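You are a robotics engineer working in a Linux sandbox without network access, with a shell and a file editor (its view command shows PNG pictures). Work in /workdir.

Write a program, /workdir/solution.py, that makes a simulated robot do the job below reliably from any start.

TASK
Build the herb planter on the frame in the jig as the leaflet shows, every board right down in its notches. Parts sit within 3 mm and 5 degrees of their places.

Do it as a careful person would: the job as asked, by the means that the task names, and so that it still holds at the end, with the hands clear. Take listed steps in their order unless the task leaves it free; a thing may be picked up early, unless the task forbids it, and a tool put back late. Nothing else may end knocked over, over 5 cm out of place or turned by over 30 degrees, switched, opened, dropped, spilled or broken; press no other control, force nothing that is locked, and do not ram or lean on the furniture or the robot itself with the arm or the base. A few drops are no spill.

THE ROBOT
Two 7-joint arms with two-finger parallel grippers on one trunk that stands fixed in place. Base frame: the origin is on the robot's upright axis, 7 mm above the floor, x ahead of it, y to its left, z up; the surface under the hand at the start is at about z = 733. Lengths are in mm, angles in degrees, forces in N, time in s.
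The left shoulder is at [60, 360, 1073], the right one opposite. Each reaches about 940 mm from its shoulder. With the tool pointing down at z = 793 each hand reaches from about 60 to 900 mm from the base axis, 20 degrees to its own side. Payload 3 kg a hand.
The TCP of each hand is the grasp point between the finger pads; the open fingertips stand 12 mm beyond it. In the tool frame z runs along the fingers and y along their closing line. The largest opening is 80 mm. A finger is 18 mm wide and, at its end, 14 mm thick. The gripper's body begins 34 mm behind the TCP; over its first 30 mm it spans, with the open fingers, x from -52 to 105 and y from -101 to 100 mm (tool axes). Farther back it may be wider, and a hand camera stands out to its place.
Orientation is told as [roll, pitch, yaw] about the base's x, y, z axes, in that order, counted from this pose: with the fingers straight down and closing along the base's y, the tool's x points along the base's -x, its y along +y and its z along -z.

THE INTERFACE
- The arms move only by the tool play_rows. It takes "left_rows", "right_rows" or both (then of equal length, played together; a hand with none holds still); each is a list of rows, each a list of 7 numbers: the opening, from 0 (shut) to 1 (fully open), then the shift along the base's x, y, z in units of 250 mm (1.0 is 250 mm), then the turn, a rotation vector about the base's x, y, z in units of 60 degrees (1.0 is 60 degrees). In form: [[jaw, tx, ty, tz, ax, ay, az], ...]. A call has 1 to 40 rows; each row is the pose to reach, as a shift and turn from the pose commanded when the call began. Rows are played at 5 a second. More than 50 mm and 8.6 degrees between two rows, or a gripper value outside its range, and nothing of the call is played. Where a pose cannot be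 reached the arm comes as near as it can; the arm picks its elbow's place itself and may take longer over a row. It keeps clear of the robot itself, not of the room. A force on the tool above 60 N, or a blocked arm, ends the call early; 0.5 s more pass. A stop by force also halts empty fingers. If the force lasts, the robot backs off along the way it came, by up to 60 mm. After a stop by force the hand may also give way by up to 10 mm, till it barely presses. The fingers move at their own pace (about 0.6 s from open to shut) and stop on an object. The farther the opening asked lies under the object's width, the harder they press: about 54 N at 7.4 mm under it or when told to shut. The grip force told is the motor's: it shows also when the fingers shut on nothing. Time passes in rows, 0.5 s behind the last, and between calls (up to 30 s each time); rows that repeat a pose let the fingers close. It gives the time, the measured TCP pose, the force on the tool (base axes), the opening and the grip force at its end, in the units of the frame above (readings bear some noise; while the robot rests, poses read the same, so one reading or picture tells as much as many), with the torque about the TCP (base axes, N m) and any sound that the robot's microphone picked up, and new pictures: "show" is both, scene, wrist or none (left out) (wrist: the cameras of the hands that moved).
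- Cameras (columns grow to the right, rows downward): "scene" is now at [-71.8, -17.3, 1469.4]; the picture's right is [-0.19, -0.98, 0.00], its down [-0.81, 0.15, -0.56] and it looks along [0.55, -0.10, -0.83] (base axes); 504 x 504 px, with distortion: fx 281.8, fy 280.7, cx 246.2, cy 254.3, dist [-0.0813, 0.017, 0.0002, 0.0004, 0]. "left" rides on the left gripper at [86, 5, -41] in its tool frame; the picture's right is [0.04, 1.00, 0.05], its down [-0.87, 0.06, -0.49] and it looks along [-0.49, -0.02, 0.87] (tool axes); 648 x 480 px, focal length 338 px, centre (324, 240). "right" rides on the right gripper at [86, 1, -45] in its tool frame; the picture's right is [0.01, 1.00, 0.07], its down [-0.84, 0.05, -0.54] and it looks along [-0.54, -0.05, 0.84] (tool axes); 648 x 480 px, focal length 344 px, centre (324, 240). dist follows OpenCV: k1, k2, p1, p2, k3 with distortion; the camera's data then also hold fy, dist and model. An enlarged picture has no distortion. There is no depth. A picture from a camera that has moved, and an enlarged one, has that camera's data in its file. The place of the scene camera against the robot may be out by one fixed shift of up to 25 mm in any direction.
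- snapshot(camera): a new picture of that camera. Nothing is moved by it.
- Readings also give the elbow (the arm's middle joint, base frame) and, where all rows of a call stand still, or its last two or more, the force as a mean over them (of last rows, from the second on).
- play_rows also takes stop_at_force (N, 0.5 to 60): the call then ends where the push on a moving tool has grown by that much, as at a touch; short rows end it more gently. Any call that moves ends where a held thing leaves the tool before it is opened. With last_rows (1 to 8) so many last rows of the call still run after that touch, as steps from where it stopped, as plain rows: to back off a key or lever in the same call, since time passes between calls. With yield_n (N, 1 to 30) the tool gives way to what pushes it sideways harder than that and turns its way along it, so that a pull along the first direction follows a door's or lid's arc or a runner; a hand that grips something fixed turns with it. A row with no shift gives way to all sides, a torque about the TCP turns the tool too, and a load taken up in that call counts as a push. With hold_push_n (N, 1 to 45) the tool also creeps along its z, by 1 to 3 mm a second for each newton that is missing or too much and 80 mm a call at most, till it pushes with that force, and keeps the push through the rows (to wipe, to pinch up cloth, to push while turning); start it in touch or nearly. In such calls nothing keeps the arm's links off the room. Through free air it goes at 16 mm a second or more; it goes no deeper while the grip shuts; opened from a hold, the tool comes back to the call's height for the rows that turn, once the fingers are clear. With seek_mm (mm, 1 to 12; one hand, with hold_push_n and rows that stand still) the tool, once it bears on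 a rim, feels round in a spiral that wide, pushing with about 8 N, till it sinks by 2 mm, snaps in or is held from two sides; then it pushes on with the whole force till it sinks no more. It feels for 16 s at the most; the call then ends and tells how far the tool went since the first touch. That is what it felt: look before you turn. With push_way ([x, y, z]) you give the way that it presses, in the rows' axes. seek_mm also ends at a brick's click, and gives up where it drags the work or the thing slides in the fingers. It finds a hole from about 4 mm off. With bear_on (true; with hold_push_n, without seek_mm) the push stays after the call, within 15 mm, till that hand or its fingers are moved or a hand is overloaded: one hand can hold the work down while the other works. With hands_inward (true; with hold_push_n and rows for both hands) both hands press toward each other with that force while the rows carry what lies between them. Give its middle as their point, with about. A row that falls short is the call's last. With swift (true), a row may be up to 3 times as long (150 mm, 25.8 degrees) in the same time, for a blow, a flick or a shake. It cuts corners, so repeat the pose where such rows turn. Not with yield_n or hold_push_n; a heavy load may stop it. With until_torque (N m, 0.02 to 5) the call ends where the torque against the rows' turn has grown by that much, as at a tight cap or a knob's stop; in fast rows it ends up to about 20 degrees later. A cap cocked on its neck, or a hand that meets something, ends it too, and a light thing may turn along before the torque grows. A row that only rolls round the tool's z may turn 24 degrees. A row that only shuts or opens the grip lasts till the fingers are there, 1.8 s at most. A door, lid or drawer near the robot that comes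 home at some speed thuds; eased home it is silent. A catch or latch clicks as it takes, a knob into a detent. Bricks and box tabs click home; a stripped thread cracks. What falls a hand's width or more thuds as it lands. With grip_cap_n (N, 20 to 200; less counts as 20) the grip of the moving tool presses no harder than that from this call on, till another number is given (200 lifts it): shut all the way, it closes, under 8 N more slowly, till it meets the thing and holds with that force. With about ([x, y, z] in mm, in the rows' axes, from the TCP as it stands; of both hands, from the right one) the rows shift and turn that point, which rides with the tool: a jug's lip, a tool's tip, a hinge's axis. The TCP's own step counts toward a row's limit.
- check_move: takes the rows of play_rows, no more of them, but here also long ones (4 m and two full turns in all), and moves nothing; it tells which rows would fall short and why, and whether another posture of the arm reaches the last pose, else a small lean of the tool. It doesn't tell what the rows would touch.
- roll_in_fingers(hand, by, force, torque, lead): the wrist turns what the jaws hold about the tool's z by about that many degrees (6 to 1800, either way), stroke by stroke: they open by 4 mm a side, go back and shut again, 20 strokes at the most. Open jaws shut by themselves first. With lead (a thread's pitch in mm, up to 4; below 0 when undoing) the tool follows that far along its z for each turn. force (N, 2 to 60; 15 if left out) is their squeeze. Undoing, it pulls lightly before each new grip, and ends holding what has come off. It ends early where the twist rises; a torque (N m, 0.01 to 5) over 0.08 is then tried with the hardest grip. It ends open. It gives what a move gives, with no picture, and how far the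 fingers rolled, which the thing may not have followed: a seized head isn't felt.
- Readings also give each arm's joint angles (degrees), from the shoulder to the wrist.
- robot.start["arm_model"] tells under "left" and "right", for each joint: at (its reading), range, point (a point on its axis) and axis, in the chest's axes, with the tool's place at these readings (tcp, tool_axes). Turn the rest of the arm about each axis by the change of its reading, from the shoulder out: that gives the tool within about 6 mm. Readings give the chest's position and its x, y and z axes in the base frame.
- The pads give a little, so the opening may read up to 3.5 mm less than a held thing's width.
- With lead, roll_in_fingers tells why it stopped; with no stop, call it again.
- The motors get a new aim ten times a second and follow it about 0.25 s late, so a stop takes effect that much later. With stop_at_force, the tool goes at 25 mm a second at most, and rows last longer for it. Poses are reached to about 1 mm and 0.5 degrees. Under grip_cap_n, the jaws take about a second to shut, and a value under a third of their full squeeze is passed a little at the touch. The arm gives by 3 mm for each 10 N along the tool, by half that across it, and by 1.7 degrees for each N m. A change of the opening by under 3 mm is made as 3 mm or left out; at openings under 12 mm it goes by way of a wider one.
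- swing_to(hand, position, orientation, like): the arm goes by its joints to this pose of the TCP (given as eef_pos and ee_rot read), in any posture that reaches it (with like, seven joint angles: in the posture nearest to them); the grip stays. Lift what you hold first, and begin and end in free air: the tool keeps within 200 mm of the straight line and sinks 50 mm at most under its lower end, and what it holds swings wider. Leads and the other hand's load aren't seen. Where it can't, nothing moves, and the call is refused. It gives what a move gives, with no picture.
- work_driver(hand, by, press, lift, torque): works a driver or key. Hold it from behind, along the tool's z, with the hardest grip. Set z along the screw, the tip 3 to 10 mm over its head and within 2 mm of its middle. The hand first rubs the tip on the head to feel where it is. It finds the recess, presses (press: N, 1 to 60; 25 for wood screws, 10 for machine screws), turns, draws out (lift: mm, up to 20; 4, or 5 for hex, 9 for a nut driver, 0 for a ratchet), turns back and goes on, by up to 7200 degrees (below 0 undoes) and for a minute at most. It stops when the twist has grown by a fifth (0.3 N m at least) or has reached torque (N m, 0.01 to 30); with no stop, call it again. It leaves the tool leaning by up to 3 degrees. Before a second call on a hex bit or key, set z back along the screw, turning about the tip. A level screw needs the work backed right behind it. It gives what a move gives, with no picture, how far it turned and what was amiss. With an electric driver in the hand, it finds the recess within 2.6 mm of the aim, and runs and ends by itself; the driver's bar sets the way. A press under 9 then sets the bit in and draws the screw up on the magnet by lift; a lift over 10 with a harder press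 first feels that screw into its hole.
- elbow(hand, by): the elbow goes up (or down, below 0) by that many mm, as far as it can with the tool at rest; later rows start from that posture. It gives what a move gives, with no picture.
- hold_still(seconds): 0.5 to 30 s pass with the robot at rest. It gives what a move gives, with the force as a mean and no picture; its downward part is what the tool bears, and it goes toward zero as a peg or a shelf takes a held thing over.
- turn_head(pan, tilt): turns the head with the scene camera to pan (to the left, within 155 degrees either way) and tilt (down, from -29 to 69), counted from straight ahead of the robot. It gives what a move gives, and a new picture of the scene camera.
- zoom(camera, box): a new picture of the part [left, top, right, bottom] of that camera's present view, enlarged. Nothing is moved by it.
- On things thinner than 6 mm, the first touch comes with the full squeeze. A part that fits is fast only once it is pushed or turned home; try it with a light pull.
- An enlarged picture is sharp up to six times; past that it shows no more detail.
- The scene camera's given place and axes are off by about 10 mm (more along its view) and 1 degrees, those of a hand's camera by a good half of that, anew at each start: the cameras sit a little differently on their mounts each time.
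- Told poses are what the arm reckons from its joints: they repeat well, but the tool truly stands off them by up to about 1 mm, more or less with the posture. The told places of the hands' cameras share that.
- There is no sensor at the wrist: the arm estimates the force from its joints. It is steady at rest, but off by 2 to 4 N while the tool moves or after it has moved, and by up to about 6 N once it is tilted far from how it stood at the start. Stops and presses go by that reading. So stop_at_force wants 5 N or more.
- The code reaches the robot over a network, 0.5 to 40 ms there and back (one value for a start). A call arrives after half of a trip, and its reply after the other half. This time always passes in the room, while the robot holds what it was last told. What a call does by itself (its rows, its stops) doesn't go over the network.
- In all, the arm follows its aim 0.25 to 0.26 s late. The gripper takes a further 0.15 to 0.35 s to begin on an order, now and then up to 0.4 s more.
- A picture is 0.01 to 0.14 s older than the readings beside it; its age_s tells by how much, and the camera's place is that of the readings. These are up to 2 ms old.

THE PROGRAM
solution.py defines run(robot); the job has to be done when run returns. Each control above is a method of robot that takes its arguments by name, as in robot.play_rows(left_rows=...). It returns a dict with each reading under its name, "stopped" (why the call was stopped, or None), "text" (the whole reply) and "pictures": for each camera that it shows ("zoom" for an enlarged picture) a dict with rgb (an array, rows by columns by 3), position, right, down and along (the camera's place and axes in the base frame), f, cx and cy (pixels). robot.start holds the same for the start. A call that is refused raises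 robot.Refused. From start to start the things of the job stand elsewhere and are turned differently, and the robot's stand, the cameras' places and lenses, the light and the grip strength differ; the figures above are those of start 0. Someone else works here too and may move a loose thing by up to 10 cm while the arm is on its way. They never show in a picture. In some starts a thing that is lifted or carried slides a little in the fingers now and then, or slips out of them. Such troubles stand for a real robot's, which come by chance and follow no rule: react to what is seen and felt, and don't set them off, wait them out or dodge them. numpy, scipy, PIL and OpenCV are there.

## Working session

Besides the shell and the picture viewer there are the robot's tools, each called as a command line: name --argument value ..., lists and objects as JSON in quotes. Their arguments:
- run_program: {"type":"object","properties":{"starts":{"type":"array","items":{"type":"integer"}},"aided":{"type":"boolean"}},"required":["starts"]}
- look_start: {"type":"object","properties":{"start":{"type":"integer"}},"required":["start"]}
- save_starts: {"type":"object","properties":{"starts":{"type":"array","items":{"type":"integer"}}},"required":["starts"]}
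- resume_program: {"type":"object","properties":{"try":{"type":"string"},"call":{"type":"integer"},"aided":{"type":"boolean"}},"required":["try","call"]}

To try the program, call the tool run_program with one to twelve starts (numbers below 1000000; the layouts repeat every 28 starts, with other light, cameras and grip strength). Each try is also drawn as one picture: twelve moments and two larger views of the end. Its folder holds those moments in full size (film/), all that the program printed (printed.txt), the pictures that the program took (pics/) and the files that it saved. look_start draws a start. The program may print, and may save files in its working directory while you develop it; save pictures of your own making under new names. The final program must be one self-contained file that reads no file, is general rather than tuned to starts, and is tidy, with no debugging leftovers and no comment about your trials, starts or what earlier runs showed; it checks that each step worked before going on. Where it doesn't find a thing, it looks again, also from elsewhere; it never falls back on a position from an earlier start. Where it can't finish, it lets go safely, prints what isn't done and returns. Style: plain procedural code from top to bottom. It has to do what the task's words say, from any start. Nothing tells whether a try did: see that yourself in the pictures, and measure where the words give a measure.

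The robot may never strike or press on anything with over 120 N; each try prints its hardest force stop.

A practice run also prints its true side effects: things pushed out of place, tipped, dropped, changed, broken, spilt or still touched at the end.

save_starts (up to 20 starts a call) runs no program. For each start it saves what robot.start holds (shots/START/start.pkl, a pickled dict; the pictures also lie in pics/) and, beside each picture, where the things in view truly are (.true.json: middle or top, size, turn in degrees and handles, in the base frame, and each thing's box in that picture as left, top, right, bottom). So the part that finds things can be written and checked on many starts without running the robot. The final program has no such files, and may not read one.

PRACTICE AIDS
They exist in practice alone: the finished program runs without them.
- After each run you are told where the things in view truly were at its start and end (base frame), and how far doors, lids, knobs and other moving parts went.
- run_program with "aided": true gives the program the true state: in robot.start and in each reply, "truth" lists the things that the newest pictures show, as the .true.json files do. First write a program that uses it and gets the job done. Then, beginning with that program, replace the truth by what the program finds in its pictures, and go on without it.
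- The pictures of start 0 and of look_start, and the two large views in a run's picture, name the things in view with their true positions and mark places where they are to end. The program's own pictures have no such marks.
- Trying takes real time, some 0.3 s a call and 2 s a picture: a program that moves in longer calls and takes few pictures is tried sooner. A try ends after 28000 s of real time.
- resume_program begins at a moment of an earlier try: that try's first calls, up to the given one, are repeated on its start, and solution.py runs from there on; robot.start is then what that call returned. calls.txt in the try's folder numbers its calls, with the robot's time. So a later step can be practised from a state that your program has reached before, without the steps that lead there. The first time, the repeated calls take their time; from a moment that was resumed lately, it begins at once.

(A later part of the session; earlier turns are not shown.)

View /tmp/ends035b.png

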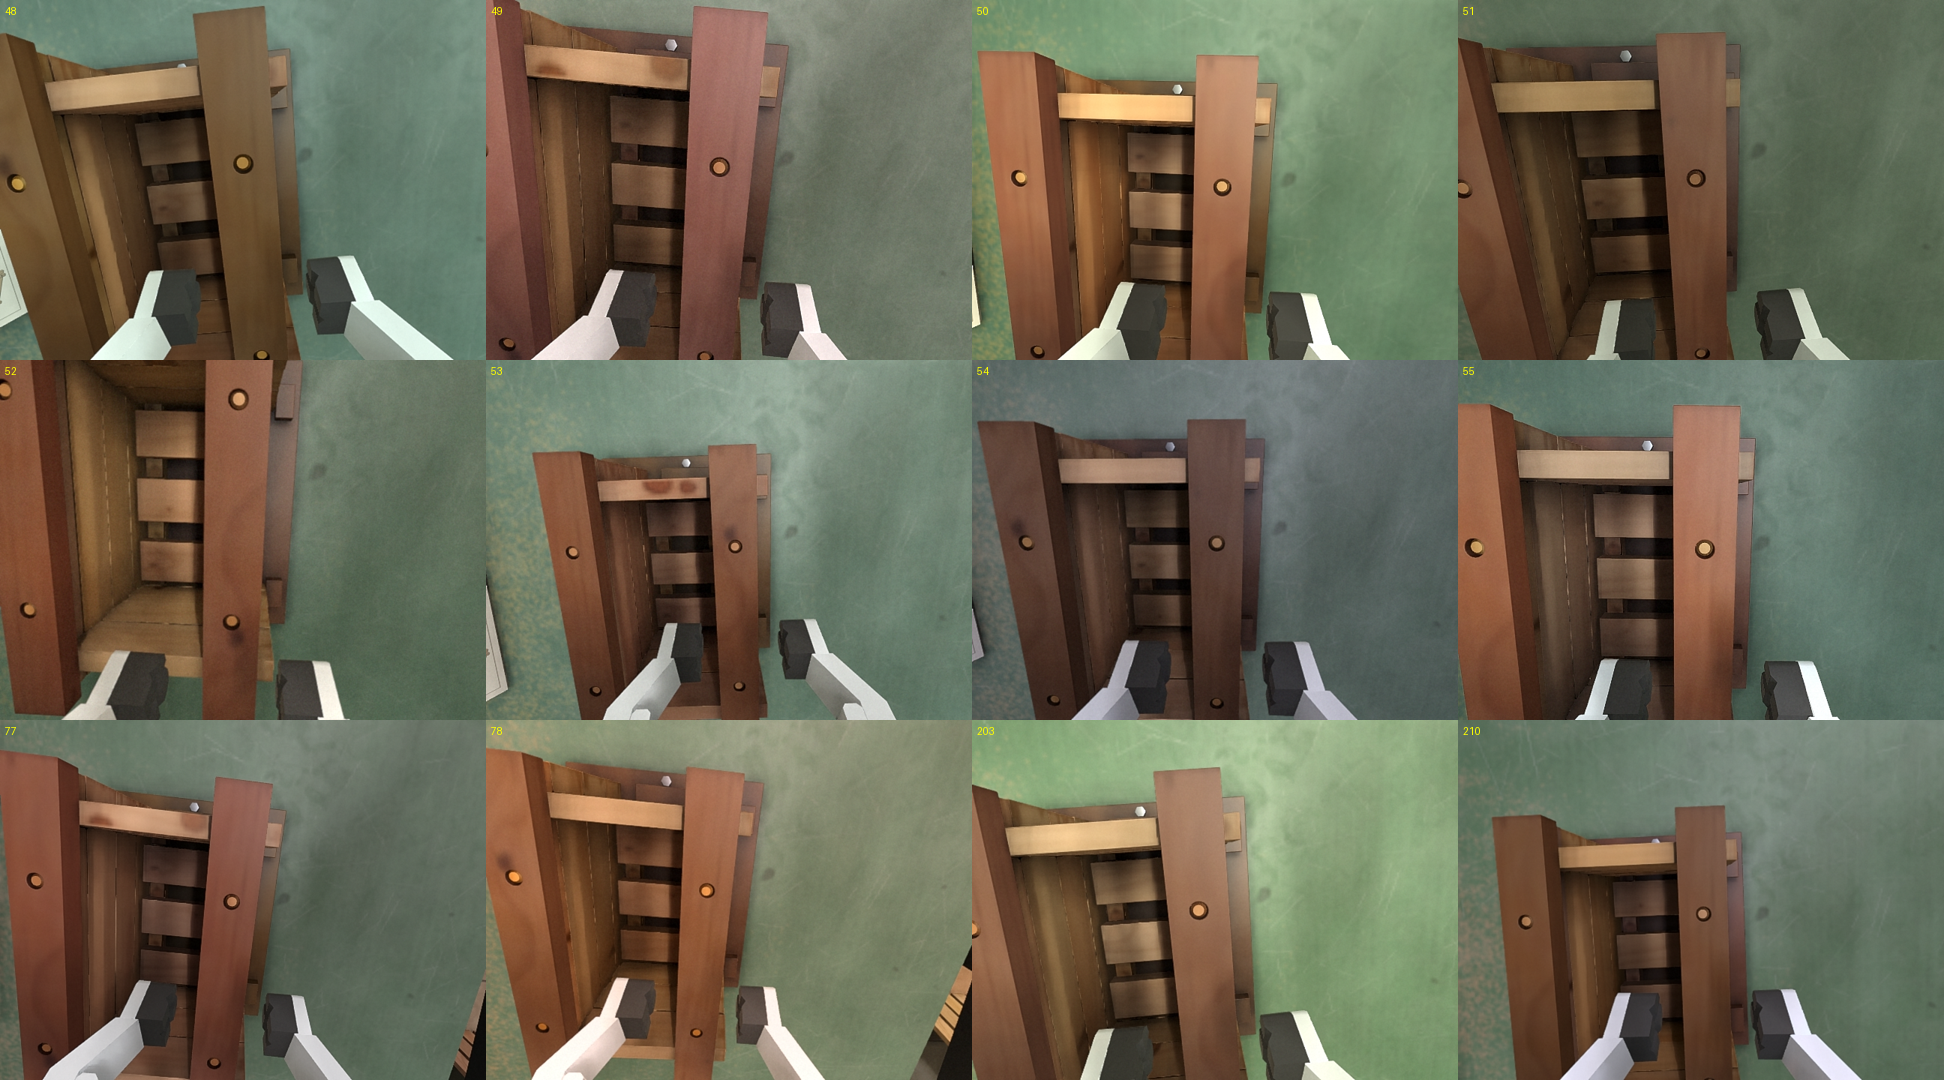

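```bash
cd /workdir && md5sum solution.py runs/035_start210/solution.py && python -c "import ast;ast.parse(open('solution.py').read());print('parses')"; cat /tmp/s0.txt /tmp/s1.txt | grep -c " ok "; cat /tmp/s0.txt /tmp/s1.txt | grep -v " ok "
```

```text
7a644e08962603eb498835b7b4574bc4  solution.py
7a644e08962603eb498835b7b4574bc4  runs/035_start210/solution.py
parses
199
Looking again: a cap rail cannot be reached
635 FAIL setback; shut: [] built 17 far 901 slides 1 downs 1 righted 0 detour 0   awkward [7.1] cpu 20
```

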